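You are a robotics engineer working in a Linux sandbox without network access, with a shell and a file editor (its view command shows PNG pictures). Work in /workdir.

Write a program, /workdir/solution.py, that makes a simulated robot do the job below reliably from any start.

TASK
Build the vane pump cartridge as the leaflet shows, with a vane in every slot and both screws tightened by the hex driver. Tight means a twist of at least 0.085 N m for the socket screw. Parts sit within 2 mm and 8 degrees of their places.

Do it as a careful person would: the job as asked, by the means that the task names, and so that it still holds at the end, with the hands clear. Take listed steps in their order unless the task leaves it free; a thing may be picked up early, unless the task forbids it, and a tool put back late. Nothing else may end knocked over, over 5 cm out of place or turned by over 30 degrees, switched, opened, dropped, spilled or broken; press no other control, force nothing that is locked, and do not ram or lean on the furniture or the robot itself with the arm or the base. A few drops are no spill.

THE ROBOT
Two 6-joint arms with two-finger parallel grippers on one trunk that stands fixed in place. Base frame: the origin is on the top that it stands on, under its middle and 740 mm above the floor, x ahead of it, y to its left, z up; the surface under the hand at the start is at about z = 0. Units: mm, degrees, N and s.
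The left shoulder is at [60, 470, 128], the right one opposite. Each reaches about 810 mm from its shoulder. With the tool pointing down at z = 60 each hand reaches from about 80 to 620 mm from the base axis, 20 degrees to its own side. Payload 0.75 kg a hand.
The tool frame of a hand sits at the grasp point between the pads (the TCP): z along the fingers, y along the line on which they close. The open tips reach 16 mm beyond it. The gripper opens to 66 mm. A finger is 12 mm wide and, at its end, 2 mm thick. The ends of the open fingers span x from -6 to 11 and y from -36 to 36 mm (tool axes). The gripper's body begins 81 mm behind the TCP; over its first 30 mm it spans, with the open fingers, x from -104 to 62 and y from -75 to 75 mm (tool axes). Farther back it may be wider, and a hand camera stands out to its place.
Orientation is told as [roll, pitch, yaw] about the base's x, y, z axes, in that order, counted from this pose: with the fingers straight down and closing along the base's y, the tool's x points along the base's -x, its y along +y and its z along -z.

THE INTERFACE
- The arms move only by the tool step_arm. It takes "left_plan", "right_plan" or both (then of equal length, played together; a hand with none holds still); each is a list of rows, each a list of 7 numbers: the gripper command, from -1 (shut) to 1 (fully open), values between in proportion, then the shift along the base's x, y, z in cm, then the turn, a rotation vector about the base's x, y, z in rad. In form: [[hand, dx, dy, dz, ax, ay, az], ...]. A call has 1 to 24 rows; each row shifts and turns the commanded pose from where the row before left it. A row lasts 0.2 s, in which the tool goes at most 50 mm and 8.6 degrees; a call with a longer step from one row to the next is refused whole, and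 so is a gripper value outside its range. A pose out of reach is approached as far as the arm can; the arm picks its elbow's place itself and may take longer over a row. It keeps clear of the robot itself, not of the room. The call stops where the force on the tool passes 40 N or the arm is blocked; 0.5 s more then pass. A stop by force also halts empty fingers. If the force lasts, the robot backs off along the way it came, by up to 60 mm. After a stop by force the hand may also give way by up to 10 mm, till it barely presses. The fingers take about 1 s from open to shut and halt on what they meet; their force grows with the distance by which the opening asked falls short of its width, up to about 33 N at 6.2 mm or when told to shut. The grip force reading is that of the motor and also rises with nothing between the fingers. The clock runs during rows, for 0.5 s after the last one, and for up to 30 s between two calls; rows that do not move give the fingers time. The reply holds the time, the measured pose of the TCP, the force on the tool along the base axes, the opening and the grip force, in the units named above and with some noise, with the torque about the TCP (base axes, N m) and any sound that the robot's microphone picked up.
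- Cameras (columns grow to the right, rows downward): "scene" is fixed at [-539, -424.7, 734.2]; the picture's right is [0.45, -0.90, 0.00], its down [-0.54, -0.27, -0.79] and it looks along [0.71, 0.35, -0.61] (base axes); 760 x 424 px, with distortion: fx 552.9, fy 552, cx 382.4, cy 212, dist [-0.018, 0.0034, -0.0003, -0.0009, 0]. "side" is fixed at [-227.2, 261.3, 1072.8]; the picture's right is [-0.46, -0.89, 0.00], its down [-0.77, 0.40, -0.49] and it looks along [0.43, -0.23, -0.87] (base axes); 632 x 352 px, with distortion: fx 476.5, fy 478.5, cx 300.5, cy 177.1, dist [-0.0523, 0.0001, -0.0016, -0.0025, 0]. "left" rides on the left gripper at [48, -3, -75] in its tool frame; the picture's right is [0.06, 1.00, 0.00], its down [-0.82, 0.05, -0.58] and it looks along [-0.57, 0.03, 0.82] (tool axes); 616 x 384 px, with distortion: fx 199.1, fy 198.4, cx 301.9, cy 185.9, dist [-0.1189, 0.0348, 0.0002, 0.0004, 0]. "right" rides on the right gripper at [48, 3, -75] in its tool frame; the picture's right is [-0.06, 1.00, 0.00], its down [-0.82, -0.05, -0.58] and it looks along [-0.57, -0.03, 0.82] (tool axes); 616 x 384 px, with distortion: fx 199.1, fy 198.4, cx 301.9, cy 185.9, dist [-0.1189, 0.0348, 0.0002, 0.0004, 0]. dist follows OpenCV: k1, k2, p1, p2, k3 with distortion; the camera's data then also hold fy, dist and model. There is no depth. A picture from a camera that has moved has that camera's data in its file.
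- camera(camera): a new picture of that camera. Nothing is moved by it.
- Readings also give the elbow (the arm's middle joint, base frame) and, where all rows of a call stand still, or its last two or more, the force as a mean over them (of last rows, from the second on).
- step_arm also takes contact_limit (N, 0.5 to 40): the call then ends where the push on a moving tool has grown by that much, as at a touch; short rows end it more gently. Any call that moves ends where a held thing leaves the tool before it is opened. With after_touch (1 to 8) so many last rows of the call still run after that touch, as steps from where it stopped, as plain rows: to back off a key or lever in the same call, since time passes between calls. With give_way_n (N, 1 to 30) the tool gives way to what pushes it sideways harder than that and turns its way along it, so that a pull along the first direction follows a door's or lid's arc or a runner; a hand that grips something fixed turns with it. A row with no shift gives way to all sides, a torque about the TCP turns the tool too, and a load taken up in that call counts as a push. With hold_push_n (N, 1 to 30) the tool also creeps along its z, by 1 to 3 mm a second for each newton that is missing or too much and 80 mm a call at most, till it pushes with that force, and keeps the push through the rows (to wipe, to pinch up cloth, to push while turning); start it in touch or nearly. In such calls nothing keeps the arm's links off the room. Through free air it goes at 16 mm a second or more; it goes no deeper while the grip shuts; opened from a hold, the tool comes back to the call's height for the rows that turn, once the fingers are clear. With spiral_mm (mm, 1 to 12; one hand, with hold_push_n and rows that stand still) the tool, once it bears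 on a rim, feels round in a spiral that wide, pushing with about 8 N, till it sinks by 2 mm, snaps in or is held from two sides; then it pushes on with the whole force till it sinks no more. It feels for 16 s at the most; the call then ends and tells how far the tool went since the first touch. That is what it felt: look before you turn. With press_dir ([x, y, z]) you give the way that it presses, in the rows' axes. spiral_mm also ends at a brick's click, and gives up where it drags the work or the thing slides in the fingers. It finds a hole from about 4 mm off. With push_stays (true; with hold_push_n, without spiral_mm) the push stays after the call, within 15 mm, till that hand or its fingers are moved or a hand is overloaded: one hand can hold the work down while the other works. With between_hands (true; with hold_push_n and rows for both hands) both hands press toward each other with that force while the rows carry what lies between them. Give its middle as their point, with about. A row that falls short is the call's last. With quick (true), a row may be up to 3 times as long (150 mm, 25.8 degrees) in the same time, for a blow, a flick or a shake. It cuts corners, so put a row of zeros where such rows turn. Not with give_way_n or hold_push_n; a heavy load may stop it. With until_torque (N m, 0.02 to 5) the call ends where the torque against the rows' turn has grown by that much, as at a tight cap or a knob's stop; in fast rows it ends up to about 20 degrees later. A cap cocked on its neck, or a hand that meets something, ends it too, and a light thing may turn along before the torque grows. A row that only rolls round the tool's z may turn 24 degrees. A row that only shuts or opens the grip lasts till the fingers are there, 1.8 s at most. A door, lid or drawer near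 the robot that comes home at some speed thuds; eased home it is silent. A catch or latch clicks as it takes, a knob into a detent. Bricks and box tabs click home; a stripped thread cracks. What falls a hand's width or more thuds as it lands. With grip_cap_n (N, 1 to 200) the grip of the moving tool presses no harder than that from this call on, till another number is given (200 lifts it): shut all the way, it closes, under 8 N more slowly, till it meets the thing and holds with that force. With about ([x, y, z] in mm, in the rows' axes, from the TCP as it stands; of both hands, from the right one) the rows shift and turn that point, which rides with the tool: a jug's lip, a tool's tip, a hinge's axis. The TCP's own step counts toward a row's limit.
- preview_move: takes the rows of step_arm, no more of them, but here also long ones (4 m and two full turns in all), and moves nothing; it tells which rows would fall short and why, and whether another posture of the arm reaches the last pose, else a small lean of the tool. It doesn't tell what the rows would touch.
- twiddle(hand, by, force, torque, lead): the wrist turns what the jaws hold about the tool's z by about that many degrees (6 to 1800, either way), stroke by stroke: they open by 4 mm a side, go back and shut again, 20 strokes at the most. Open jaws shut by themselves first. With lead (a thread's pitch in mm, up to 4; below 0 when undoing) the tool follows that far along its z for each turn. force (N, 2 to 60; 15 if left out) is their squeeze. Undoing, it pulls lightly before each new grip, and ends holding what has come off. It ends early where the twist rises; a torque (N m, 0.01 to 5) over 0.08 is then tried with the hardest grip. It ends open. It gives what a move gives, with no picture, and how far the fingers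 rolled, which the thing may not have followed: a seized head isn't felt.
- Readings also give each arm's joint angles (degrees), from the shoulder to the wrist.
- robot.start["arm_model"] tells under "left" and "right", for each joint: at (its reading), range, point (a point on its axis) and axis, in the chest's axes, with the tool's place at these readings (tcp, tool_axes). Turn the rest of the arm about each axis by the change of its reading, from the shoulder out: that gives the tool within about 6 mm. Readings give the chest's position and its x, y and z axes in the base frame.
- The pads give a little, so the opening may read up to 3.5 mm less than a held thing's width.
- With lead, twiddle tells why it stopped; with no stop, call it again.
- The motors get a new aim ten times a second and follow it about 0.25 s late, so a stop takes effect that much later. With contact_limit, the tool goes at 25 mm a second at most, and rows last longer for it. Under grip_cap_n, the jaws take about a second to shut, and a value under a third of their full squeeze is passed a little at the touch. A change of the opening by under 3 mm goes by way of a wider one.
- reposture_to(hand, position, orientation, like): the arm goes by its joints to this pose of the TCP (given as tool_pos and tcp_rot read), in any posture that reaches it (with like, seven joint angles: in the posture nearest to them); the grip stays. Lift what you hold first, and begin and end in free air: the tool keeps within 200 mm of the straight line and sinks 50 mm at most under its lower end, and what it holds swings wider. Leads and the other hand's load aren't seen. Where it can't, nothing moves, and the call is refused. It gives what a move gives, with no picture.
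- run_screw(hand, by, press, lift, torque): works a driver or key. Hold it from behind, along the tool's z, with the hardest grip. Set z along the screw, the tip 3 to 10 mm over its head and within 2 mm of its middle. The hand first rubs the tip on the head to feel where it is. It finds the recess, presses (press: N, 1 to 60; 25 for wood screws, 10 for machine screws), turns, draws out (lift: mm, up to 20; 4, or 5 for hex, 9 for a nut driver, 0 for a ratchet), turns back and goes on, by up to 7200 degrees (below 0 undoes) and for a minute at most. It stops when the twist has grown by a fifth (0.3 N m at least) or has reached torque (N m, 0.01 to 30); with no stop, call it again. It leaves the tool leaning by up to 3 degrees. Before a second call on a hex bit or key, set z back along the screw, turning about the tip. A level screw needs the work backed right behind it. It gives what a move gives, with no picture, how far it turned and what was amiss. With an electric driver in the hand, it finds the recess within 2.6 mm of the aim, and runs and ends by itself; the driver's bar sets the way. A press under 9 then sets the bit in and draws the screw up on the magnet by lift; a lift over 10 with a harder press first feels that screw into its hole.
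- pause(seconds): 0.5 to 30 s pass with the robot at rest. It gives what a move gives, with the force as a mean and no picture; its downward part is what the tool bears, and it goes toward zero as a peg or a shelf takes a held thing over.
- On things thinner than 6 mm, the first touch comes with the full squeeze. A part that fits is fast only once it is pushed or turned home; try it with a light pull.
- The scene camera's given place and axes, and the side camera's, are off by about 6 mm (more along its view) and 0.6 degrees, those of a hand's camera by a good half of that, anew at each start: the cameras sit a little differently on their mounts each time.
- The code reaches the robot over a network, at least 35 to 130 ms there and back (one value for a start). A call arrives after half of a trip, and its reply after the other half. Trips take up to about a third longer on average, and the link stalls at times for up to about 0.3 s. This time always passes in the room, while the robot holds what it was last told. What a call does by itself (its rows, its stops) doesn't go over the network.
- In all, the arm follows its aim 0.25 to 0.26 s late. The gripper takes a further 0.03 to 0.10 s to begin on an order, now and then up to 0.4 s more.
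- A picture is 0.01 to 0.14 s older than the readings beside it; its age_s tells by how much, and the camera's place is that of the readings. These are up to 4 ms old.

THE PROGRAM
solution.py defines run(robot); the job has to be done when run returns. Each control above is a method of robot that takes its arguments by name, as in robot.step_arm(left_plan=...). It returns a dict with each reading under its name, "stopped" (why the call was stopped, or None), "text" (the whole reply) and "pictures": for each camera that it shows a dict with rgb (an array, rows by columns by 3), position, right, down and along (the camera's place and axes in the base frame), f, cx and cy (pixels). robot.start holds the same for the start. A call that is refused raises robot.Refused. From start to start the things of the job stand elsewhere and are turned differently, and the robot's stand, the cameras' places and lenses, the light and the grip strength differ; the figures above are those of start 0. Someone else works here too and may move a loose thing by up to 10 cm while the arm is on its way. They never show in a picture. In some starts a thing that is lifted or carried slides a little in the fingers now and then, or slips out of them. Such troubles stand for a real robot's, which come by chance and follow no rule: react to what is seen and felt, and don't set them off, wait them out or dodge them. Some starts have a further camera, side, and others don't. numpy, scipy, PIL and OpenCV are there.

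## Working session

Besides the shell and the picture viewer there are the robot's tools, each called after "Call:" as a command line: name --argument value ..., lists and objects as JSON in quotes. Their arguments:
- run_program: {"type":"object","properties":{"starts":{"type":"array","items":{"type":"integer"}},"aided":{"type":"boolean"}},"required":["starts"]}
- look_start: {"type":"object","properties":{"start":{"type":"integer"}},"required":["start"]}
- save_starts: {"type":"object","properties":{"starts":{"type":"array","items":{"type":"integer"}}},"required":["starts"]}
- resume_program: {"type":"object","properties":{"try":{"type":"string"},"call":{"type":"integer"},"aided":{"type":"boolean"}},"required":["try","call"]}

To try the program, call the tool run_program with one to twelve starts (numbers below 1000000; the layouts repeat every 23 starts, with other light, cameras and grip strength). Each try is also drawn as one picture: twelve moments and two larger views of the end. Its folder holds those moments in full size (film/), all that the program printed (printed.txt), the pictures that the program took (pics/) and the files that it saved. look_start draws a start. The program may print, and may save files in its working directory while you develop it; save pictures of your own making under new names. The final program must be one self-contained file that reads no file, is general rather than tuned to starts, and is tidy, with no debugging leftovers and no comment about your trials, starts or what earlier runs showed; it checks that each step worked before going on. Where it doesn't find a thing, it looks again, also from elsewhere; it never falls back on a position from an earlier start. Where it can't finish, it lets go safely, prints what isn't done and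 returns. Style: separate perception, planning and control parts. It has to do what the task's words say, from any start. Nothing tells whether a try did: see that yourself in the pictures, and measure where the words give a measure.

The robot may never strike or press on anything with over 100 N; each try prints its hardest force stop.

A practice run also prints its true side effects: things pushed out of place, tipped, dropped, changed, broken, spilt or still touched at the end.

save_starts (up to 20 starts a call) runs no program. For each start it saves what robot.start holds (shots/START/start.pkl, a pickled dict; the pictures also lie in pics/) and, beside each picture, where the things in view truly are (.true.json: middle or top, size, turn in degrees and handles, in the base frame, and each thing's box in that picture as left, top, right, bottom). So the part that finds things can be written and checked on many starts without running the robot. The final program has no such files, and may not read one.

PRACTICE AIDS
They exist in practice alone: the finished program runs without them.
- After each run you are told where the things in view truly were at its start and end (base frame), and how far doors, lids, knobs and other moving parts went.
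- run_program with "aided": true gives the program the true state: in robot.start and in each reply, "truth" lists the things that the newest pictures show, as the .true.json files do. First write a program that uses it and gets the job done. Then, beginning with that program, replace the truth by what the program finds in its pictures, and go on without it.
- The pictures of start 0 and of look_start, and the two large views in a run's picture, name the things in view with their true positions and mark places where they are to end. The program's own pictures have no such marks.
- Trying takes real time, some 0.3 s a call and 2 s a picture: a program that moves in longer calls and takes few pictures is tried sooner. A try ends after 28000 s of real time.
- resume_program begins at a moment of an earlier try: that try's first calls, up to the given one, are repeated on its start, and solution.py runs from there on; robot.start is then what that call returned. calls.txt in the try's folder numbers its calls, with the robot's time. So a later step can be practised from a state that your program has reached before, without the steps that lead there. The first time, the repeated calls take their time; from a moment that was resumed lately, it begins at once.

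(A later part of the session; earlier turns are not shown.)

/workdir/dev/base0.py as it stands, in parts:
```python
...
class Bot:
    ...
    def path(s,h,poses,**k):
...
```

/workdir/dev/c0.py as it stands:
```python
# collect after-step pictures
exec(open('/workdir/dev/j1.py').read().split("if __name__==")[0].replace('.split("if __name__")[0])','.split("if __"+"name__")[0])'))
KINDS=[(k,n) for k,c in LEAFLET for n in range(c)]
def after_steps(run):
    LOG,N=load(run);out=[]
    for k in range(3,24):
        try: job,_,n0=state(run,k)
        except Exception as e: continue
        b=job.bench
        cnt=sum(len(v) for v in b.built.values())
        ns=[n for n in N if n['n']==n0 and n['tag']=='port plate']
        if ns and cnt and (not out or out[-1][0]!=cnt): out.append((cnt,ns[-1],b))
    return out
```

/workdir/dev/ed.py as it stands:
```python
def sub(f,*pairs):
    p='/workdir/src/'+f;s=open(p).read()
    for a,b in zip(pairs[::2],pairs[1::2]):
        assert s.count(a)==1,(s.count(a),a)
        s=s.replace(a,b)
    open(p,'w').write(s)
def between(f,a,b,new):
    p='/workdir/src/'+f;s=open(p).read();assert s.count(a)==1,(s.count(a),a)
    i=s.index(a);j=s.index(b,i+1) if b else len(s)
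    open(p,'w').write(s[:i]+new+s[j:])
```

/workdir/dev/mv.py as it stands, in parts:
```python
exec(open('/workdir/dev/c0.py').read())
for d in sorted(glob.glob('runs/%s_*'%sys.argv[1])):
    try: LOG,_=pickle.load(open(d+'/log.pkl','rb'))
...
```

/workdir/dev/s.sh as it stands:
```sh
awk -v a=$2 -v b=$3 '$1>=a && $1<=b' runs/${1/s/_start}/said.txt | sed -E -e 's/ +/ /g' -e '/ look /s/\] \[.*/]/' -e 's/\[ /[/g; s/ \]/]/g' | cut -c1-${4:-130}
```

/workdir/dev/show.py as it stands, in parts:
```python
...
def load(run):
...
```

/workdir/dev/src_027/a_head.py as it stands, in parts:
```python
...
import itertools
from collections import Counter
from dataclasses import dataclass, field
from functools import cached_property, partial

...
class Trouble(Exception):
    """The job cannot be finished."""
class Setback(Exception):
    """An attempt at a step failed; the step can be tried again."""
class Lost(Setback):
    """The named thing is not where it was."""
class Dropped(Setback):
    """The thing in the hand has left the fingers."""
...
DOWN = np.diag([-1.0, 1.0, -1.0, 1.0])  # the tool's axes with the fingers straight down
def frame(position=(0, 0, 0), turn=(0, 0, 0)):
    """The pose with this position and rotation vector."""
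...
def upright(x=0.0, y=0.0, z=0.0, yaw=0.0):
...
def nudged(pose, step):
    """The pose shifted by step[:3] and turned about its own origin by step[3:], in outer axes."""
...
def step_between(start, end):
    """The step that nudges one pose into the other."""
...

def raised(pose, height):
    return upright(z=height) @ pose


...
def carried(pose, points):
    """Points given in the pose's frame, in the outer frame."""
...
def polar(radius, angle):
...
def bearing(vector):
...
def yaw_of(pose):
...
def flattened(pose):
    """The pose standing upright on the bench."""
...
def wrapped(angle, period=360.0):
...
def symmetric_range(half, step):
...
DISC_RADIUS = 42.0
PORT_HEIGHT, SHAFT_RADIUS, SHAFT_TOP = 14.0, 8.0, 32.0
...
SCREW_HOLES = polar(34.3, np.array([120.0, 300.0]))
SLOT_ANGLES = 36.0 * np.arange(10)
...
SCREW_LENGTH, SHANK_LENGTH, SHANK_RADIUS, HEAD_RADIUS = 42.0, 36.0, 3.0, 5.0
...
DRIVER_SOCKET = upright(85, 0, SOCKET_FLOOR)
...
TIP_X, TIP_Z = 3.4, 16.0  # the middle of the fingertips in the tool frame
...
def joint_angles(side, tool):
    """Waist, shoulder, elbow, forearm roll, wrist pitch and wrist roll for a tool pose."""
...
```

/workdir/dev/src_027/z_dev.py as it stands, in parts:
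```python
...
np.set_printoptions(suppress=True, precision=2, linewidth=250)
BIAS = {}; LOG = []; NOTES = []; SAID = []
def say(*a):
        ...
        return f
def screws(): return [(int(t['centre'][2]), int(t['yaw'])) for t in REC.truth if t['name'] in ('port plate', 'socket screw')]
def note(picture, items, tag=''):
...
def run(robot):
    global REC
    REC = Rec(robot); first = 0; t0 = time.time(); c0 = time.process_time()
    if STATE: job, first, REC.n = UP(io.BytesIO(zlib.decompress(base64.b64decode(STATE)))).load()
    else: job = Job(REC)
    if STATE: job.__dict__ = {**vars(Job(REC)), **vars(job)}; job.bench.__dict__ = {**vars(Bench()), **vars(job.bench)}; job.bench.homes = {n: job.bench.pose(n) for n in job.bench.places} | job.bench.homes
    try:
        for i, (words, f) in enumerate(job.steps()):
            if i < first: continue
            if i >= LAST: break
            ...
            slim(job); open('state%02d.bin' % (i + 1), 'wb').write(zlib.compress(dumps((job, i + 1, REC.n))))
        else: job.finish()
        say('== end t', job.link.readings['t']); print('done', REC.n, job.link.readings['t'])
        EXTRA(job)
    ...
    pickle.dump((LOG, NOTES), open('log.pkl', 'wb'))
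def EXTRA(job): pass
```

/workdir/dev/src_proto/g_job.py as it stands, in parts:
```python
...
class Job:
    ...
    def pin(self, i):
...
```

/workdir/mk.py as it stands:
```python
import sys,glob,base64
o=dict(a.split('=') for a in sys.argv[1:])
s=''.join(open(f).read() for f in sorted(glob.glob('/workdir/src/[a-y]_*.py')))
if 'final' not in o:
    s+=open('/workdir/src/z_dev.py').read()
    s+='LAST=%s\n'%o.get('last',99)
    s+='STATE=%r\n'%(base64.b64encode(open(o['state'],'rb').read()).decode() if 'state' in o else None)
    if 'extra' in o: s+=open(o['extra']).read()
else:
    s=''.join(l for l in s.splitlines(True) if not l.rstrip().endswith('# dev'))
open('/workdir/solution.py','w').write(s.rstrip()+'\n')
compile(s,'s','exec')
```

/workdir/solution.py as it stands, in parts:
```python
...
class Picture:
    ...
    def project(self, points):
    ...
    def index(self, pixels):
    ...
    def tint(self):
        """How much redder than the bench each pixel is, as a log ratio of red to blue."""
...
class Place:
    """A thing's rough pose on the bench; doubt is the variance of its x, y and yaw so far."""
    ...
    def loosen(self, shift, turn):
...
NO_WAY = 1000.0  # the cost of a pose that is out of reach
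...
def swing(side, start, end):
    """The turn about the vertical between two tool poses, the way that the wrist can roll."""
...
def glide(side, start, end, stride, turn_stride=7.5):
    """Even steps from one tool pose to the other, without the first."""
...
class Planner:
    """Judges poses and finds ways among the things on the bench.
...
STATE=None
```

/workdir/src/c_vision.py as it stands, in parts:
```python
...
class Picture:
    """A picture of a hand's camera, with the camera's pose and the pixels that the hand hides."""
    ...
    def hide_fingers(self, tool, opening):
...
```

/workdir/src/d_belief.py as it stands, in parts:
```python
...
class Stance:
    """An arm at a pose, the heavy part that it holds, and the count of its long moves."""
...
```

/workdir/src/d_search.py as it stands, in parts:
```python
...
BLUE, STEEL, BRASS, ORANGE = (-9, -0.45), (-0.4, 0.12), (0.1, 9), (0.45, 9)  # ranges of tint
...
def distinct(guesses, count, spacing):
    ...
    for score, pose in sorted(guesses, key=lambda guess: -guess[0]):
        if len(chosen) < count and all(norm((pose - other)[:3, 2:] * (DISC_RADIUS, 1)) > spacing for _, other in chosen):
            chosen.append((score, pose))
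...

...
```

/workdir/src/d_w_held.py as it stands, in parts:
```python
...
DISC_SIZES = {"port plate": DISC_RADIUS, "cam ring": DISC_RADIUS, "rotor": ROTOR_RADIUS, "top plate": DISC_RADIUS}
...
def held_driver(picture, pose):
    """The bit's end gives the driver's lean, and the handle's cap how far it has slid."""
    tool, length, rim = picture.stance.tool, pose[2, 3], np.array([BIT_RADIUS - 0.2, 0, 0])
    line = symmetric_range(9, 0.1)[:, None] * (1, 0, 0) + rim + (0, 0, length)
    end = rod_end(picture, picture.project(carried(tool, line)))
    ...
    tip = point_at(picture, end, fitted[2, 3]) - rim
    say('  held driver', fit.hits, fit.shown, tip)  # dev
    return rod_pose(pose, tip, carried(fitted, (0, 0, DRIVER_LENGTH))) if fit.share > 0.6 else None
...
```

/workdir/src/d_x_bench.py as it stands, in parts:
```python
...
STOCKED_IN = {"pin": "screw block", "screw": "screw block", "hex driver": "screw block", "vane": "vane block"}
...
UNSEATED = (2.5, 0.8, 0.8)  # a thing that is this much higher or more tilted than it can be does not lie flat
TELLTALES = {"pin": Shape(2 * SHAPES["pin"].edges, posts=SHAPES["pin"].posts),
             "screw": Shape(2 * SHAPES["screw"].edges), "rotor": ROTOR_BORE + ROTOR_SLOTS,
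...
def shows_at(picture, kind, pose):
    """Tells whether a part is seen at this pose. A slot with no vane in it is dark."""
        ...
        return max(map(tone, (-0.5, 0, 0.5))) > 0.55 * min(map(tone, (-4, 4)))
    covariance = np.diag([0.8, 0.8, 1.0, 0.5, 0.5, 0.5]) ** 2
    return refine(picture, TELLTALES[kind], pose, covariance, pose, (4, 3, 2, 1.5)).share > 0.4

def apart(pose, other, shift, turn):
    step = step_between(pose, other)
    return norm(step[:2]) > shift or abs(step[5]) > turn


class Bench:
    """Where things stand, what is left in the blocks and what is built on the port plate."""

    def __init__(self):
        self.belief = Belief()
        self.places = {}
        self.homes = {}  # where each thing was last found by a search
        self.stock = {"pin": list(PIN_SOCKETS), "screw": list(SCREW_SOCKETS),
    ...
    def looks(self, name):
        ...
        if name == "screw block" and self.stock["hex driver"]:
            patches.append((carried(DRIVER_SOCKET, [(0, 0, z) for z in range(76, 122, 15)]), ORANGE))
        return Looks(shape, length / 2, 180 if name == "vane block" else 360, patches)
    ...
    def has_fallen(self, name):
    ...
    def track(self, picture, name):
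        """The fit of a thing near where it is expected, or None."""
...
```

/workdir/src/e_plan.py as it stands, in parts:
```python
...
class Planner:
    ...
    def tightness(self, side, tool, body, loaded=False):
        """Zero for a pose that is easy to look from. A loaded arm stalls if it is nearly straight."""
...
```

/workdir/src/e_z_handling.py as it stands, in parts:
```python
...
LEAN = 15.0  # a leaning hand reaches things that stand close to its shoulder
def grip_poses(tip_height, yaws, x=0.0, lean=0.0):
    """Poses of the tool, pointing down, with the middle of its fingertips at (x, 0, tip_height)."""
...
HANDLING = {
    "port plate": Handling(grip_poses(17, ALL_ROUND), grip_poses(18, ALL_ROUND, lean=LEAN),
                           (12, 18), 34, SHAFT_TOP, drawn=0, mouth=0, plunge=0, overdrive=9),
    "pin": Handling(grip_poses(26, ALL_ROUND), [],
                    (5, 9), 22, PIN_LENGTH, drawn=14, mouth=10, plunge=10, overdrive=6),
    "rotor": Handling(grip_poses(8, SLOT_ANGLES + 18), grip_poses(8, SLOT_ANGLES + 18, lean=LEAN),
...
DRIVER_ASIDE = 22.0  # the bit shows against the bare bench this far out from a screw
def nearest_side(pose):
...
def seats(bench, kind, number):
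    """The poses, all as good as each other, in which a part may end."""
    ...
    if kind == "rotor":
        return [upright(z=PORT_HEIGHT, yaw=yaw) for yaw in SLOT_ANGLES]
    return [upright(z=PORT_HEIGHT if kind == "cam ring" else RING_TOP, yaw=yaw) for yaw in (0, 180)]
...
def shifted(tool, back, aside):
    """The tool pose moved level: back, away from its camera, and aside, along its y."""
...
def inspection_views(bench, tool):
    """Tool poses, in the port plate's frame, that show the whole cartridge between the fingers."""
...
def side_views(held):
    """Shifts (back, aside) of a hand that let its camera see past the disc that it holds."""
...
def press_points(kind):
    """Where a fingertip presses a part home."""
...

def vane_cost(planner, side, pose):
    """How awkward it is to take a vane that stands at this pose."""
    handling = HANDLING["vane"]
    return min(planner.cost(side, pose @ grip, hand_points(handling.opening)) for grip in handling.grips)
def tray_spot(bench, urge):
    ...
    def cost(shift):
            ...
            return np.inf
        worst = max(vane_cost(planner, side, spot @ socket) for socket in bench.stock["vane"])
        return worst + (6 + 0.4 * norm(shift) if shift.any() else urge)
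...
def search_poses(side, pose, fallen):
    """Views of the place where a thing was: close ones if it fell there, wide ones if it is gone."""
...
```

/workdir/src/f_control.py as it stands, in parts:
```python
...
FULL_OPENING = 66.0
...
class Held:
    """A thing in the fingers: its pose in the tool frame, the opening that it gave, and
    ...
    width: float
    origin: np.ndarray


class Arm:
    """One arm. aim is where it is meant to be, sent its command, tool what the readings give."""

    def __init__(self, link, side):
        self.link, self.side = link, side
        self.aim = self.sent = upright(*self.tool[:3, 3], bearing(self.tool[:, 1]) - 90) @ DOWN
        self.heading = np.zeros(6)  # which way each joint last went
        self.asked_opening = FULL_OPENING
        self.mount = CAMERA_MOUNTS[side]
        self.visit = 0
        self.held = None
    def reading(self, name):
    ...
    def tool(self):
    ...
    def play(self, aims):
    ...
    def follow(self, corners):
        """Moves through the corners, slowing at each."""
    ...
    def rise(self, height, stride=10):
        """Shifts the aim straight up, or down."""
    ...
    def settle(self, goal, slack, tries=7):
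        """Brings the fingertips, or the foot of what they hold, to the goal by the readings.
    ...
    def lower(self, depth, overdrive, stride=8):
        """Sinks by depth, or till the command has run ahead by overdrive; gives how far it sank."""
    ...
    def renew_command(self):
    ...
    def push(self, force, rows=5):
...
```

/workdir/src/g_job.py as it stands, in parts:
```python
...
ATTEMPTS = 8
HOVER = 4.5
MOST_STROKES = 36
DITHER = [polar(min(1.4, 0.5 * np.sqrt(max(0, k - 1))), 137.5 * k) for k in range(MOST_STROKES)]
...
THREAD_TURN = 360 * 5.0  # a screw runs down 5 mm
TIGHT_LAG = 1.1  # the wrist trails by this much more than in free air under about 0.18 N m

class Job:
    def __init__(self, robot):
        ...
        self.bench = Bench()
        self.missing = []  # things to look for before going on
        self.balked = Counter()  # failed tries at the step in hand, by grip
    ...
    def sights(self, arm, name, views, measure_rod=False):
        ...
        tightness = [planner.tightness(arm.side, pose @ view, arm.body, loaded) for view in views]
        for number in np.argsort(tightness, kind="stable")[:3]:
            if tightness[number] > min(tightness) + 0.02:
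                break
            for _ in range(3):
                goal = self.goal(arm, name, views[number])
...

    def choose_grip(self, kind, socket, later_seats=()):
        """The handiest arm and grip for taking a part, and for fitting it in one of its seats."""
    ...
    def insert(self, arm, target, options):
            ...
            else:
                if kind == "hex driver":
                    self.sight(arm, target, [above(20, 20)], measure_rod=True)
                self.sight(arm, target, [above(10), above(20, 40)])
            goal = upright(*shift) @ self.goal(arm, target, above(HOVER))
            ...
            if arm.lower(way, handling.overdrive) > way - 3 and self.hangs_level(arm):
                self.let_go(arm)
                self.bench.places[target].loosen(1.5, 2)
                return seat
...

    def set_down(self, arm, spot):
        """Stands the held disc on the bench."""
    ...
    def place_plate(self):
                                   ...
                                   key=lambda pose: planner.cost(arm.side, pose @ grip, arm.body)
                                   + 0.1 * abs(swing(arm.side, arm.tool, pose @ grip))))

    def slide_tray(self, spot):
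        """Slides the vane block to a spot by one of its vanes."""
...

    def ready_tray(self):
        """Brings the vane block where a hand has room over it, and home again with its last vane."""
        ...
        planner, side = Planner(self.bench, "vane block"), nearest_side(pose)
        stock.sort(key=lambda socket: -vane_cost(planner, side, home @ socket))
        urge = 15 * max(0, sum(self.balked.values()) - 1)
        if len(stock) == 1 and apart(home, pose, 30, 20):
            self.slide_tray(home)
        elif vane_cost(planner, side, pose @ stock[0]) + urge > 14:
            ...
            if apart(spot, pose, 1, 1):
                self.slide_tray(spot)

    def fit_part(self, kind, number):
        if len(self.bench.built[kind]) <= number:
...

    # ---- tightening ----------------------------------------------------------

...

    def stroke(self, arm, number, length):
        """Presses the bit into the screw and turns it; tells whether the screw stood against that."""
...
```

```bash
cd /workdir; cat > /tmp/e.py <<'E'
import sys;sys.path.insert(0,'/workdir/dev')
from ed import *
sub('g_job.py','''        for number in np.argsort(tightness, kind="stable")[:3]:
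            if tightness[number] > min(tightness) + 0.02:
                break
''','''        seen = None
        for number in np.argsort(tightness, kind="stable")[:3]:
            if seen and tightness[number] > 0.02:
                break
''')
sub('e_z_handling.py','[upright(z=PORT_HEIGHT, yaw=yaw) for yaw in SLOT_ANGLES]','[upright(z=PORT_HEIGHT, yaw=bench.spin + yaw) for yaw in SLOT_ANGLES]')
sub('d_w_held.py','symmetric_range(9, 0.1)','symmetric_range(13, 0.1)')
sub('d_x_bench.py','''            patches.append((carried(DRIVER_SOCKET, [(0, 0, z) for z in range(76, 122, 15)]), ORANGE))''','''            patches.append((carried(DRIVER_SOCKET, HANDLE_PATCH), ORANGE))''',
'TELLTALES = {','HANDLE_PATCH = [(0, 0, z) for z in range(76, 122, 15)]\nTELLTALES = {',
'''    covariance = np.diag([0.8''','''    if kind == "hex driver":
        return np.median(picture.tint[picture.index(picture.project(carried(pose, HANDLE_PATCH)))]) > ORANGE[0]
    covariance = np.diag([0.8''')
sub('f_control.py','''    origin: np.ndarray

''','''    origin: np.ndarray
    measured: bool = True  # whether the last try to see its pose worked

    @property
    def is_awry(self):
        """Tells whether a disc or the driver has slid or tipped so far that it should be taken anew."""
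        tipped = np.degrees(np.arccos(min(1.0, -self.pose[2, 2])))
        tip_height = carried(inv(self.pose), (TIP_X, 0, TIP_Z))[2]
        if self.name == "hex driver":
            return tipped > 7 or not 68 < tip_height < 104
        return not self.measured or tipped > LEAN + 5 or not 1.5 < tip_height < HANDLING[self.name].height - 6.5

''')
between('g_job.py','    def choose_grip','    def set_down','''    def choose_grip(self, kind, source, socket, later_seats):
        """The handiest arm and grip for taking a part, and for fitting it in one of its seats."""
        handling = HANDLING[kind]
        grips, options = handling.grips + handling.spare_grips, []
        for arm in self.arms.values():
            costs = self.costs(arm, source, [socket @ grip for grip in grips], handling.opening)
            costs += 25 * (arm.side != nearest_side(self.bench.pose(source)))
            costs[len(handling.grips):] += 12
            for number, (cost, grip) in enumerate(zip(costs, grips)):
                if later_seats and cost < NO_WAY:
                    cost += self.costs(arm, "port plate", [raised(seat, handling.mouth - handling.plunge) @ grip
                                                           for seat in later_seats], handling.opening).min()
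                options.append((cost + 15 * self.balked[kind, arm.side, number], arm.side, number))
        cost, side, number = min(options)
        say(' TAKE', kind, side, number, round(cost))  # dev
        if cost >= NO_WAY:
            raise Trouble(f"the {kind} is out of reach")
        self.balked[kind, side, number] += 1
        return self.arms[side], grips[number]

    def grasp(self, kind, source, socket, later_seats=()):
        """Shuts the fingers of a hand on a part that stands at a pose in a thing; gives that arm."""
        handling = HANDLING[kind]
        arm, grip = self.choose_grip(kind, source, socket, later_seats)
        clear = handling.height - carried(grip, (TIP_X, 0, TIP_Z))[2]
        view = raised(socket @ grip, clear + 10)
        arm.asked_opening = max(handling.opening, 50)
        self.travel(arm, self.goal(arm, source, raised(view, 14)))
        self.sight(arm, source, [view, shifted(raised(view, 20), 25, 0)])
        arm.asked_opening = handling.opening
        lined_up = arm.settle(self.goal(arm, source, raised(view, -6)), 1.0, 4)
        goal = self.goal(arm, source, socket @ grip)
        if lined_up or not apart(arm.tool, self.goal(arm, source, raised(view, -6)), 3, 3):
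            arm.settle(goal, 0.6, 12)
        if norm(step_between(arm.tool, goal)[:3]) < 3.5:
            arm.grip(0)
        say('  gripped', arm.opening, arm.reading('grip_force'), step_between(goal, arm.tool))  # dev
        self.bench.places[source].loosen(1.5, 1.5)
        if arm.asked_opening or not handling.widths[0] < arm.opening < handling.widths[1]:
            arm.grip(handling.opening)
            arm.rise(clear + 20)
            raise Setback(f"the fingers missed the {kind}")
        slip = step_between(inv(grip), inv(arm.tool) @ goal @ inv(grip)) * (1, 0, 1, 0, 1, 0)
        arm.held = Held(kind, nudged(inv(grip), slip), arm.opening,
                        self.bench.homes[kind] if kind == source else socket)
        self.balked.clear()
        return arm

    def take(self, kind, later_seats=()):
        """Picks up a part, unless a hand holds it already; gives the arm that holds it."""
        if self.holder():
            return self.holder()
        if kind in DISC_SIZES:
            arm = self.grasp(kind, kind, np.eye(4), later_seats)
            del self.bench.places[kind]
            arm.rise(20, 6)
            return arm
        arm = self.grasp(kind, STOCKED_IN[kind], self.bench.stock[kind][0])
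        try:
            arm.rise(HANDLING[kind].drawn + 20, 6)
        except Dropped as dropped:
            raise Setback(f"the {kind} did not come out of its block") from dropped
        self.bench.stock[kind].pop(0)
        return arm

    @staticmethod
    def let_go(arm, kind):
        handling = HANDLING[kind]
        arm.grip(min(handling.opening, arm.opening + 10))
        arm.rise(handling.height - carried(handling.grips[0], (0, 0, TIP_Z))[2] + 32)
        arm.grip(FULL_OPENING)

    def insert(self, arm, target, options):
        """Leads the held part into the handiest of its seats and lets go; gives that seat."""
        kind, handling = arm.held.name, HANDLING[arm.held.name]
        mouth, plunge = ((handling.mouth, handling.plunge) if target == "port plate"
                         else (handling.drawn, handling.drawn - 1))
        costs = self.costs(arm, target, [raised(seat, mouth - plunge) @ inv(arm.held.pose) for seat in options],
                           handling.opening)
        say(' INSERT', kind, round(costs.min()))  # dev
        if costs.min() >= NO_WAY:
            raise Trouble(f"the place for the {kind} is out of reach")
        seat = options[costs.argmin()]

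        def above(height, back=0.0, aside=0.0):
            return shifted(raised(seat, mouth + height) @ inv(arm.held.pose), back, aside)

        self.travel(arm, self.goal(arm, target, above(26)))
        sabotage(self, arm, kind)  # dev
        for shift in DITHER[:7]:
            if kind in COVERS:
                self.sight(arm, target, [above(24, *way) for way in side_views(arm.held.pose)], wanted=2)
                arm.settle(self.goal(arm, target, above(18)), 2.5, 3)
            else:
                if kind == "hex driver":
                    self.sight(arm, target, [above(20, 20)], measure_rod=True)
                self.sight(arm, target, [above(10), above(20, 40)])
            goal = upright(*shift) @ self.goal(arm, target, above(HOVER))
            goal = upright(*BIAS.pop(kind, (0, 0))) @ goal  # dev
            lined_up = arm.settle(goal, 0.45, 14) or not apart(goal @ arm.held.pose, arm.tool @ arm.held.pose, 1.5, 2)
            way, hover = arm.tool[2, 3] - goal[2, 3] + HOVER + plunge, arm.aim
            self.bench.places[target].loosen(1.5, 2)
            if lined_up and arm.lower(way, handling.overdrive) > way - 3 and self.hangs_level(arm):
                self.let_go(arm, kind)
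                return seat
            say('  MISSED', kind, lined_up)  # dev
            note(self.picture(arm), [], 'missed')  # dev
            arm.rise(hover[2, 3] + 20 - arm.aim[2, 3])
            if kind in DISC_SIZES and arm.held.is_awry:
                break
        if kind in DISC_SIZES:
            self.put_back()
        raise Setback(f"the {kind} does not go in")

    def hangs_level(self, arm):
        """Tells that a disc has not tipped in the fingers, as it does when it lands on a pin."""
        if arm.held.name not in COVERS:
            return True
        before = arm.held.pose
        self.picture(arm)
        change = step_between(before, arm.held.pose)
        return arm.held.measured and norm(change[3:5]) < 4 and change[2] > -3

''')
sub('g_job.py','''        self.let_go(arm)
        self.sight(arm, kind, [raised(grip, 45)])''','''        self.let_go(arm, kind)
        self.sight(arm, kind, [raised(grip, 45)])''',
'''                                   + 0.1 * abs(swing(arm.side, arm.tool, pose @ grip))))
''','''                                   + 0.1 * abs(swing(arm.side, arm.tool, pose @ grip))))
        self.place_of_work = self.bench.pose("port plate")
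''','''        self.missing = []''','''        self.place_of_work = None
        self.missing = []''','self.slide_tray(home)','self.slide("vane block", "vane", stock, home)','self.slide_tray(spot)','self.slide("vane block", "vane", stock, spot)')
between('g_job.py','    def slide_tray','    def ready_tray','''    def slide(self, name, kind, sockets, spot):
        """Slides a thing to a spot by one of the parts that stand in it."""
        pose, planner = self.bench.pose(name), Planner(self.bench, name)
        say(' SLIDE', name, step_between(pose, spot))  # dev
        socket = min(sockets, key=lambda socket: 0.05 * abs(socket[0, 3]) + sum(
            taking_cost(planner, nearest_side(pose), kind, end @ socket) for end in (pose, spot)))
        arm = self.grasp(kind, name, socket)
        local, arm.held = socket @ inv(arm.held.pose), None
        start = self.goal(arm, name, local)
        self.bench.places[name] = Place(spot, np.square([8.0, 10.0]))
        end = nudged(arm.aim, step_between(start, self.goal(arm, name, local)))
        arm.play(glide(arm.side, raised(arm.aim, -2), raised(end, -2), 4))
        self.let_go(arm, kind)
        self.sight(arm, name, [raised(local, 40)])

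    def ready_cartridge(self):
        """Draws the cartridge back to the place of work if it has been moved from there."""
        built, pose = self.bench.built, self.bench.pose("port plate")
        turn = wrapped(yaw_of(self.place_of_work) - yaw_of(pose), 180) if built["top plate"] else 0
        spot = upright(*self.place_of_work[:3, 3], yaw_of(pose) + turn)
        if apart(spot, pose, 30, 25):
            self.put_back()
            if built["top plate"]:
                self.slide("port plate", "top plate", built["top plate"], spot)
            elif built["rotor"]:
                leading = min(built["pin"], key=lambda seat: norm((pose @ seat - spot)[:2, 3]))
                self.slide("port plate", "pin", [raised(leading, 6)], spot)
            else:
                self.slide("port plate", "port plate", [np.eye(4)], spot)

''')
s=open('/workdir/src/g_job.py').read().replace('vane_cost(planner, side, ','taking_cost(planner, side, "vane", ');open('/workdir/src/g_job.py','w').write(s)
sub('e_z_handling.py','''def vane_cost(planner, side, pose):
    """How awkward it is to take a vane that stands at this pose."""
    handling = HANDLING["vane"]''','''def taking_cost(planner, side, kind, pose):
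    """How awkward it is to take a part that stands at this pose."""
    handling = HANDLING[kind]''','vane_cost(planner, side, spot','taking_cost(planner, side, "vane", spot')
between('g_job.py','    def fit_part','    # ---- tightening','''    # ---- building ------------------------------------------------------------

    def fit_part(self, kind, number):
        bench = self.bench
        if len(bench.built[kind]) <= number:
            options = seats(bench, kind, number)
            if bench.has_fallen(kind) and offset(bench.pose(kind), bench.pose("port plate") @ options[0]) < 5:
                del bench.places[kind]
                bench.built[kind].append(options[0])
            else:
                self.ready_cartridge()
                if kind == "vane" and not self.holder():
                    self.ready_tray()
                arm = self.take(kind, options)
                bench.built[kind].append(self.insert(arm, "port plate", seats(bench, kind, number)))
        self.inspect(kind)

    def inspect(self, kind):
        """Checks by eye that the parts of a kind sit in their seats; one that does not is pressed home."""
        bench, plate = self.bench, None
        arm = min(self.arms.values(), key=lambda arm: norm((arm.tool - bench.pose("port plate"))[:3, 3]))
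        doubtful = range(len(bench.built[kind]))
        for pressed in (False, True):
            for picture, plate in self.sights(arm, "port plate", inspection_views(bench, arm.tool)):
                doubtful = [number for number in doubtful
                            if not shows_at(picture, kind, plate @ seats(bench, kind, number)[0])]
                if kind in DOUBT and not pressed: doubtful = [len(bench.built[kind]) - 1]  # dev
                if not doubtful:
                    return
                say('  DOUBT', kind, doubtful)  # dev
            if not pressed:
                self.press_home(arm, kind, seats(bench, kind, doubtful[-1])[0])
        raise Lost("port plate") if plate is None else Trouble(f"a {kind} is not in its seat")

    def press_home(self, arm, kind, seat):
        """Presses a part down with the shut fingertips."""
        arm.grip(0)
        for point in press_points(kind):
            options = [seat @ point @ grip for grip in grip_poses(0, range(0, 360, 90))]
            local = options[self.costs(arm, "port plate", options, 0).argmin()]
            self.travel(arm, self.goal(arm, "port plate", raised(local, 44)))
            arm.settle(self.goal(arm, "port plate", raised(local, 30)), 1.0)
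            arm.lower(32, 5)
            arm.rise(46)
        arm.grip(FULL_OPENING)

''')
between('g_job.py','    def stroke(self',None,'''    def stroke(self, arm, number, length, lowest):
        """Presses the bit into the screw and turns it; tells whether the screw stood against that.

        It ends early if the tool sinks under lowest, as it does when the bit slips off the head.
        """
        arm.push(DRIVER_PUSH)
        zs = [arm.tool[:3, 3]] * 2; lags = [(0, 0)]  # dev
        done, lag = 0, 0.0
        while done < length and lag < TIGHT_LAG and arm.tool[2, 3] > lowest:
            near_seat = self.rolled[number] > THREAD_TURN - 120
            angle = min(length - done, 6 if lag > TIGHT_LAG / 2 else 14 if near_seat else 74)
            lag = arm.roll(angle, hold_push_n=DRIVER_PUSH) - self.free_lag
            lags.append((lag, arm.reading('ft_torque')[2])); zs.append(arm.tool[:3, 3])  # dev
            done += angle
            self.rolled[number] += angle
        say('  STROKE', self.rolled[number], arm.held.pose[:3, 3].round(1), 'dz', (np.array(zs)[1:, 2] - zs[0][2]).round(1)[[0, len(zs) // 2 - 1, -1]], 'lag', np.array(lags)[-4:].T.round(2).tolist(), screws())  # dev
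        arm.roll(-2 - 5 * np.clip(lag, 0, 3))
        return lag >= TIGHT_LAG

    def tighten(self, number):
        """Turns a screw down, stroke by stroke, till it lies low and has twice stood against the wrist."""
        self.ready_cartridge()
        arm = self.take("hex driver")
        hole = SCREW_HOLES[number]
        yaw, length = self.stroke_start(arm, number)

        def bit_at(height, aside=0.0):
            tip = upright(*polar(norm(hole) + aside, bearing(hole)), height, yaw)
            return tip @ DOWN @ frame(-arm.held.pose[:3, 3])

        floor, trim, stands, misses = LOOSE_FLOOR, np.zeros(2), 0, 0
        self.travel(arm, self.goal(arm, "port plate", bit_at(floor + 30, DRIVER_ASIDE)))
        arm.renew_command()
        self.free_lag = np.mean([arm.roll(14) for _ in range(4)])
        arm.roll(-56)
        say(' TIGHTEN', number, yaw, length, 'free %.2f' % self.free_lag)  # dev
        for _ in range(MOST_STROKES):
            arm.visit += 1
            self.sight(arm, "port plate", [bit_at(floor + 22, DRIVER_ASIDE)], measure_rod=True)
            if arm.held.is_awry:
                self.put_back()
                raise Setback("the driver has shifted in the fingers")
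            if misses or self.rolled[number] + length > THREAD_TURN:
                self.sight(arm, "port plate", [bit_at(floor + 12)])
            shift = DITHER[misses % len(DITHER)]
            goal = upright(*trim + shift) @ self.goal(arm, "port plate", bit_at(floor + 8))
            arm.settle(goal, 0.5, 14)
            start_roll = joint_angles(arm.side, arm.sent)[5]
            stood = self.stroke(arm, number, length, goal[2, 3] - 8 - 4.5)
            reached = floor + 8 + arm.tool[2, 3] - goal[2, 3]
            say('   reached %.1f' % reached, step_between(goal, arm.tool)[:2], 'misses', misses, 'floor %.1f' % floor)  # dev
            arm.draw_back(max(20, floor + 20 - reached))
            arm.roll(start_roll - joint_angles(arm.side, arm.sent)[5])
            self.bench.places["port plate"].loosen(*((2, 3) if stood else (0.5, 0.5)))
            if stood or floor - 2.2 < reached < floor + 1.8:
                stands = stands + 1 if stood and reached < LOOSE_FLOOR - 2 else 0
                trim, misses = trim + shift / 2, 0
            else:
                misses += 1
            floor = np.clip(floor + np.clip(reached - floor, -1.5, 0.7), TIGHT_FLOOR, LOOSE_FLOOR)
            if stands == 2:
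                return
        raise Trouble("a screw does not get tight")

    def return_driver(self):
        self.put_back()
        pose = self.bench.pose("screw block")
        arm = self.arms[nearest_side(pose)]
        for view in search_poses(arm.side, pose, False)[:3]:
            picture = self.view_from(arm, view)
            fit = self.bench.track(picture, "screw block")
            if fit and shows_at(picture, "hex driver", fit.pose @ DRIVER_SOCKET):
                return
        raise Trouble("the driver does not show in its holder")

    # ---- the whole -----------------------------------------------------------

    def steps(self):
        return ([("find the cameras' places", self.calibrate), ("find the parts", self.survey),
                 ("stand the port plate in reach", self.place_plate)]
                + [(f"fit {kind} {number + 1} of {count}", partial(self.fit_part, kind, number))
                   for kind, count in LEAFLET for number in range(count)]
                + [(f"tighten screw {number + 1}", partial(self.tighten, number)) for number in range(2)]
                + [("put the driver back", self.return_driver), ("bring the hands clear", self.withdraw)])

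    def persist(self, step):
        """Does a step, starting it afresh after each setback."""
        reason = None
        for _ in range(ATTEMPTS):
            try:
                while self.missing:
                    self.search(self.missing[0])
                    self.missing.pop(0)
                return step()
            except Dropped as dropped:
                say('  DROPPED', dropped)  # dev
                kind, pose = dropped.args
                reason = f"the {kind} slipped out of the fingers"
                if kind not in DISC_SIZES:
                    raise Trouble(reason) from dropped
                self.bench.places[kind] = Place(flattened(pose), fallen=True)
                self.missing.append(kind)
            except Lost as lost:
                say('  LOST', lost)  # dev
                reason = f"the {lost} does not show where it was found"
                self.missing.append(str(lost))
            except Setback as setback:
                say('  SETBACK', setback)  # dev
                reason = str(setback)
        raise Trouble(reason)

    def withdraw(self):
        for arm in self.arms.values():
            self.park(arm)

    def lay_down(self):
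        """Lowers what a hand still holds till it is borne, and lets go of it there."""
        arm = self.holder()
        if arm:
            arm.lower(arm.tool[2, 3], HANDLING[arm.held.name].overdrive)
            self.let_go(arm, arm.held.name)

    def give_up(self):
        for step in (self.put_back, self.lay_down, self.withdraw):
            with suppress(Trouble, Setback):
                step()


def run(robot):
    job = Job(robot)
    steps = job.steps()
    for number, (_, step) in enumerate(steps):
        try:
            job.persist(step)
        except Trouble as trouble:
            print(f"Stopped: {trouble}. Not done: {'; '.join(words for words, _ in steps[number:])}.")
            job.give_up()
            return
    print("The cartridge is built, both screws are tight and the driver is back in its holder.")


''')
between('g_job.py','MOST_STROKES = 36','TIGHT_LAG =','''DITHER = [polar(0.5 * np.sqrt(max(0, k - 1)), 137.5 * k) for k in range(10)]  # shifts for one try after another
MOST_STROKES = 45
DRIVER_PUSH = 5.0  # N
LOOSE_FLOOR = PORT_HEIGHT + SCREW_LENGTH - 1.5  # the height of the bit's tip, pressed into a loose screw
TIGHT_FLOOR = LOOSE_FLOOR - 5.0
THREAD_TURN = 360 * (LOOSE_FLOOR - TIGHT_FLOOR)  # the thread's pitch is 1 mm
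''')
sub('a_head.py','from collections import Counter\n','from collections import Counter\nfrom contextlib import suppress\n','def raised(','''def apart(pose, other, shift, turn):
    """Tells whether two poses differ by more than a level shift or a turn about the vertical."""
    step = step_between(pose, other)
    return norm(step[:2]) > shift or abs(step[5]) > turn


def offset(pose, other):
    """How far two poses of a disc differ in place and in tilt, as a length."""
    return norm((pose - other)[:3, 2:] * (DISC_RADIUS, 1))


def raised(''')
between('d_x_bench.py','def apart','class Bench','')
sub('d_search.py','norm((pose - other)[:3, 2:] * (DISC_RADIUS, 1))','offset(pose, other)')
sub('z_dev.py','BIAS = {};','BIAS = {}; DOUBT = []; DROP = {};','        else: job.finish()\n','',
'def screws()','''def sabotage(job, arm, kind):
    if DROP.get(kind):
        arm.follow([upright(*DROP[kind].pop(0)) @ arm.aim]); p = arm.tool @ arm.held.pose; arm.grip(min(66, arm.opening + 12)); raise Dropped(kind, p)
def screws()''','''    try:
        for i,''','''    if STATE:
        for o in job.bench.belief.sightings + list(job.bench.places.values()) + [q.place for q in job.bench.belief.sightings]: o.doubt = o.doubt[[0, -1]]
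        if job.place_of_work is None and first > 2: job.place_of_work = job.bench.pose('port plate')
    try:
        i = words = 0; BEFORE(job)
        for i,''','def EXTRA(job): pass','def EXTRA(job): pass\ndef BEFORE(job): pass')
E
python3 /tmp/e.py && python3 mk.py && python3 -m pyflakes solution.py 2>&1 | head; grep -n "gone\|fit = " /dev/null; wc -l solution.py
```

```text
python3.13: No module named pyflakes
2227 solution.py
```

```bash
cd /workdir; cat > dev/h2.py <<'E'
exec(open('/workdir/dev/c0.py').read());VERB=0
import os
for d in sorted(glob.glob('runs/%s_*'%sys.argv[1])):
    LOG,N=load(os.path.basename(d).replace('_start','s'));prev=None;R=[]
    M={int(l.split()[0]) for l in open(d+'/said.txt') if 'held driver' in l}
    for n in N:
        if n['n'] in M:
            dd=dict(n['data']);dd['rgb']=cv2.imread(n['file'])[...,::-1]
            p=Picture(dd,n['camera'],Stance(**n['stance']));p.hide_fingers(n['tool'],n['opening']+3)
            if prev is None: prev=n['held']['pose']
            r=held_driver(p,prev);prev=n['held']['pose']
            R.append((n['n'],-1 if r is None else round(norm((r-prev)[:3,3]),1)))
    print(d,len(R),[r for r in R if r[1]>.3 or r[1]<0])
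E
python3 dev/h2.py 027
```

```text
runs/027_start0 25 []
runs/027_start14 0 []
runs/027_start16 25 []
runs/027_start2 27 []
runs/027_start20 27 []
runs/027_start21 0 []
runs/027_start3 8 [(506, -1)]
runs/027_start4 33 []
```

```bash
cd /workdir; grep -E "== step (5|6|7|17|18|20) " runs/027_start16/said.txt; cat > dev/x10.py <<'E'
DROP.update({'rotor':[(18,10)],'cam ring':[(20,40)]}); DOUBT+=['cam ring','vane']
E
python3 mk.py state=runs/027_start16/state05.bin last=8 extra=dev/x10.py
```

```text
  98 == step 5 fit rotor 1 of 1 t 180.6
 129 == step 6 fit cam ring 1 of 1 t 231.3
 162 == step 7 fit vane 1 of 10 t 282.4
 410 == step 17 fit top plate 1 of 1 t 669.3
 446 == step 18 fit screw 1 of 2 t 731.1
 495 == step 20 tighten screw 1 t 809.0
```

Call:
resume_program --try "027_start16" --call 98 --aided true

```text
start 16: the program crashed; ended at 181 s after 0 calls; force stops 0; side effects: none; picture: runs/028_start16/film.png
truly, at the start (base frame, mm): port plate middle [128.0, 36.0, 16.0], turned -112.0 degrees; cam ring middle [3.0, 134.0, 10.0], turned 113.0 degrees; slotted rotor middle [-89.0, 301.0, 10.0], turned -72.0 degrees; top plate middle [8.0, 315.0, 12.0], turned 177.0 degrees; vane middle [6.0, -99.0, 14.0], turned -3.0 degrees; vane middle [5.0, -133.0, 14.0], turned -3.0 degrees; vane middle [3.0, -167.0, 14.0], turned -3.0 degrees; vane middle [1.0, -201.0, 14.0], turned -3.0 degrees; vane middle [0.0, -235.0, 14.0], turned -3.0 degrees; vane middle [48.0, -101.0, 14.0], turned -3.0 degrees; vane middle [47.0, -135.0, 14.0], turned -3.0 degrees; vane middle [45.0, -169.0, 14.0], turned -3.0 degrees; vane middle [43.0, -203.0, 14.0], turned -3.0 degrees; vane middle [42.0, -237.0, 14.0], turned -3.0 degrees; locating pin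 middle [135.0, -103.0, 24.0], turned -57.0 degrees; locating pin middle [156.0, -134.0, 24.0], turned -57.0 degrees
truly, at the end (base frame, mm): port plate middle [130.0, 26.0, 16.0], turned -128.0 degrees; cam ring middle [3.0, 134.0, 10.0], turned 113.0 degrees; slotted rotor middle [-89.0, 301.0, 10.0], turned -72.0 degrees; top plate middle [8.0, 315.0, 12.0], turned 177.0 degrees; vane middle [6.0, -99.0, 14.0], turned -3.0 degrees; vane middle [5.0, -133.0, 14.0], turned -3.0 degrees; vane middle [3.0, -167.0, 14.0], turned -3.0 degrees; vane middle [1.0, -201.0, 14.0], turned -3.0 degrees; vane middle [0.0, -235.0, 14.0], turned -3.0 degrees; vane middle [48.0, -101.0, 14.0], turned -3.0 degrees; vane middle [47.0, -135.0, 14.0], turned -3.0 degrees; vane middle [45.0, -169.0, 14.0], turned -3.0 degrees; vane middle [43.0, -203.0, 14.0], turned -3.0 degrees; vane middle [42.0, -237.0, 14.0], turned -3.0 degrees; locating pin middle [126.0, 60.0, 24.0], turned 32.0 degrees; locating pin middle [135.0, -8.0, 24.0], turned 133.0 degrees
Traceback (most recent call last):
  File "solution.py", line 2206, in run
    if STATE: job.__dict__ = {**vars(Job(REC)), **vars(job)}; job.bench.__dict__ = {**vars(Bench()), **vars(job.bench)}; job.bench.homes = {n: job.bench.pose(n) for n in job.bench.places} | job.bench.homes
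                                                                                                                                               ~~~~~~~~~~~~~~^^^
  File "solution.py", line 980, in pose
    pose = self.belief.expect(Sighting(None, self.places[name]))[0]
           ~~~~~~~~~~~~~~~~~~^^^^^^^^^^^^^^^^^^^^^^^^^^^^^^^^^^^
  File "solution.py", line 700, in expect
    _, mean, covariance = self._condition(sighting)
                          ~~~~~~~~~~~~~~~^^^^^^^^^^
  File "solution.py", line 694, in _condition
    cross = np.vstack([old.covariance(sighting) for old in self.sightings])
                       ~~~~~~~~~~~~~~^^^^^^^^^^
  File "solution.py", line 679, in covariance
    result += np.diag(variance)
ValueError: operands could not be broadcast together with shapes (6,6) (9,9) (6,6)
```

```bash
cd /workdir; python3 - <<'E'
import sys;sys.path.insert(0,'/workdir/dev')
from ed import *
sub('z_dev.py',"; job.bench.homes = {n: job.bench.pose(n) for n in job.bench.places} | job.bench.homes","")
E
python3 mk.py state=runs/027_start16/state05.bin last=8 extra=dev/x10.py
```

```text
(no output)
```

Call:
resume_program --try "027_start16" --call 98 --aided true

```text
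start 16: the program ran to its end; ended at 541 s after 216 calls; force stops 1, the hardest at 40 N; side effects: none; picture: runs/029_start16/film.png
truly, at the start (base frame, mm): port plate middle [128.0, 36.0, 16.0], turned -112.0 degrees; cam ring middle [3.0, 134.0, 10.0], turned 113.0 degrees; slotted rotor middle [-89.0, 301.0, 10.0], turned -72.0 degrees; top plate middle [8.0, 315.0, 12.0], turned 177.0 degrees; vane middle [6.0, -99.0, 14.0], turned -3.0 degrees; vane middle [5.0, -133.0, 14.0], turned -3.0 degrees; vane middle [3.0, -167.0, 14.0], turned -3.0 degrees; vane middle [1.0, -201.0, 14.0], turned -3.0 degrees; vane middle [0.0, -235.0, 14.0], turned -3.0 degrees; vane middle [48.0, -101.0, 14.0], turned -3.0 degrees; vane middle [47.0, -135.0, 14.0], turned -3.0 degrees; vane middle [45.0, -169.0, 14.0], turned -3.0 degrees; vane middle [43.0, -203.0, 14.0], turned -3.0 degrees; vane middle [42.0, -237.0, 14.0], turned -3.0 degrees; locating pin middle [135.0, -103.0, 24.0], turned -57.0 degrees; locating pin middle [156.0, -134.0, 24.0], turned -57.0 degrees
truly, at the end (base frame, mm): port plate middle [130.0, 28.0, 16.0], turned -128.0 degrees; cam ring middle [130.0, 28.0, 24.0], turned 52.0 degrees; slotted rotor middle [130.0, 28.0, 24.0], turned -100.0 degrees; top plate middle [8.0, 315.0, 12.0], turned 177.0 degrees; vane middle [145.0, 43.0, 24.0], turned 43.0 degrees; vane middle [8.0, -151.0, 14.0], turned -5.0 degrees; vane middle [5.0, -185.0, 14.0], turned -5.0 degrees; vane middle [2.0, -219.0, 14.0], turned -5.0 degrees; vane middle [-1.0, -252.0, 14.0], turned -5.0 degrees; vane middle [53.0, -121.0, 14.0], turned -4.0 degrees; vane middle [50.0, -155.0, 14.0], turned -4.0 degrees; vane middle [48.0, -189.0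, 14.0], turned -3.0 degrees; vane middle [44.0, -222.0, 14.0], turned -4.0 degrees; vane middle [42.0, -256.0, 14.0], turned -5.0 degrees; locating pin middle [125.0, 61.0, 24.0], turned 36.0 degrees; locating pin middle [134.0, -6.0, 24.0], turned 133.0 degrees
done 314 540.7
real 328 cpu 26
```

```bash
cd /workdir; bash dev/s.sh 029s16 0 999 150 | grep -v -E " settled|spin|held " | head -90; python3 dev/show.py 029s16 r=0,250 box=150,0,450,220 sc=1.05 max=20
```

```text
 98 == step 5 fit rotor 1 of 1 t 180.6
 98 TAKE rotor left 9 5
 103 look rotor 182 200 [5.73 -1.26 -2.3 -0.45 0.76 -0.63]
 105 look rotor 172 198 [-0.27 -0.2 -0.2 -0.05 0.42 -0.15]
 109 gripped 45.7 33.0 [-0.25 -0.39 0.06 0.02 0.15 -0.12]
 110 INSERT rotor 4
 114 DROPPED ('rotor', array([[0.94, 0.33, -0.06, 148.33],
 117 find rotor 0.67 (173, 203, array([151.93, 30.25, 17.59]), array([0.31, 0.33]), 13)
 117 TAKE rotor left 8 114
 120 look rotor 173 198 [-1.11 -1.75 0.58 0.33 -0.52 -0.41]
 125 gripped 45.7 32.7 [-0.42 0.73 -1.57 -0.27 -0.1 0.15]
 126 INSERT rotor 5
 129 look port plate 169 183 [0.24 -1.07 0.67 -0.07 0.32 -0.47]
 136 lowered 22.6 21.8 23.6 [0.1, -2.2, 4.0]
 142 look port plate 208 233 [-0.27 -0.17 0.36 0.48 0.02 0.09]
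 142 == step 6 fit cam ring 1 of 1 t 257.6
 142 TAKE cam ring left 2 12
 146 look cam ring 217 278 [-0.72 -1.42 1.59 0.46 -0.43 0.48]
 157 gripped 16.8 33.7 [0.86 0.79 -2.26 0.02 0.26 -0.35]
 158 INSERT cam ring 3
 161 DROPPED ('cam ring', array([[0.61, -0.79, -0.06, 153.89],
 164 find cam ring 0.54 (203, 321, array([135.4 , 43.18, 16.74]), array([-0.18, 0.55]), 36)
 164 TAKE cam ring left 0 129
 168 look cam ring 265 303 [0.47 -1.72 1.57 0.08 -0.3 0.93]
 173 !! {'stopped': 'stopped in row 5 (left hand): the force on the tool passed its limit at 40 N (the readings are from after the stop); the commande
 174 UNSETTLED 3 [0.93 0.96 -3.09 0.53 0.02 0.03]
 174 gripped 29.8 0.0 [-0.33 1.16 13.2 0.47 0.33 0.34]
 176 SETBACK the fingers missed the cam ring
 176 TAKE cam ring left 2 133
 180 look cam ring 253 305 [-1.17 2.86 -2.3 -0.17 0.23 0.46]
 185 gripped 16.8 33.0 [-1.17 -0.37 -1. -0.41 0.23 -0.23]
 186 INSERT cam ring 4
 190 look port plate 186 217 [-1.02 0.35 -0.42 0.25 -0.42 -0.07]
 192 look port plate 133 161 [-0.24 -0.39 0.31 -0.23 -0.14 0.14]
 205 lowered 18.2 18.8 18.0 [-0.1, -0.9, 0.3]
 211 look port plate 259 319 [-0.88 2.9 -0.44 0.15 0.03 -0.19]
 211 DOUBT cam ring [0]
 213 look port plate 247 304 [0.2 -0.39 0. -0.14 -0.16 -0.14]
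 213 DOUBT cam ring [0]
 215 look port plate 252 308 [-0.11 0.09 -0.04 0.11 -0.27 -0.15]
 215 DOUBT cam ring [0]
 225 lowered 32 28.6 35.6 [-0.6, 3.2, 21.4]
 236 lowered 32 26.6 33.6 [-0.4, -2.7, 15.9]
 246 lowered 32 29.3 35.3 [-0.9, 4.3, 21.2]
 256 lowered 32 28.2 35.2 [0.1, -2.1, 17.3]
 260 look port plate 234 318 [0.8 0.43 -0.29 0.16 -0.09 -0.25]
 260 == step 7 fit vane 1 of 10 t 457.9
 260 SLIDE vane block [3.47 -19.7 0. 0. 0. 0.]
 260 TAKE vane right 1 0
 265 look vane block 226 228 [0.9 1.79 -0.92 -0.24 -0.39 0.14]
 269 gripped 1.9 32.6 [-0.34 -0.82 -1.08 -0.42 -0.25 0.21]
 274 look vane block 246 253 [-1.04 2.95 0.04 -0.18 -0.11 -2.49]
 274 TAKE vane right 1 10
 277 look vane block 175 191 [1.4 -0.24 -0.04 -0.43 -0.62 -0.03]
 281 gripped 1.9 33.0 [0.01 0.27 -0.78 -0.09 0.09 -0.13]
 282 INSERT vane 1
 285 look port plate 211 280 [0.24 0.51 -0.46 -0.4 0.13 0.11]
 289 lowered 14.8 14.3 15.4 [1.5, 7.6, 9.8]
 294 look port plate 239 316 [-0.03 -0.03 -0.38 0.09 -0.2 -0.31]
 294 DOUBT vane [0]
 296 look port plate 227 314 [0.65 0.02 0.08 -0.05 -0.26 0.]
 296 DOUBT vane [0]
 298 look port plate 248 315 [-0.4 0.03 0.33 0.32 0.08 0.18]
 298 DOUBT vane [0]
 310 lowered 32 28.1 35.1 [0.5, -0.4, 13.8]
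 314 look port plate 242 316 [0.08 0.1 -0.16 -0.09 -0.22 0.25]
 314 == end t 540.7
```

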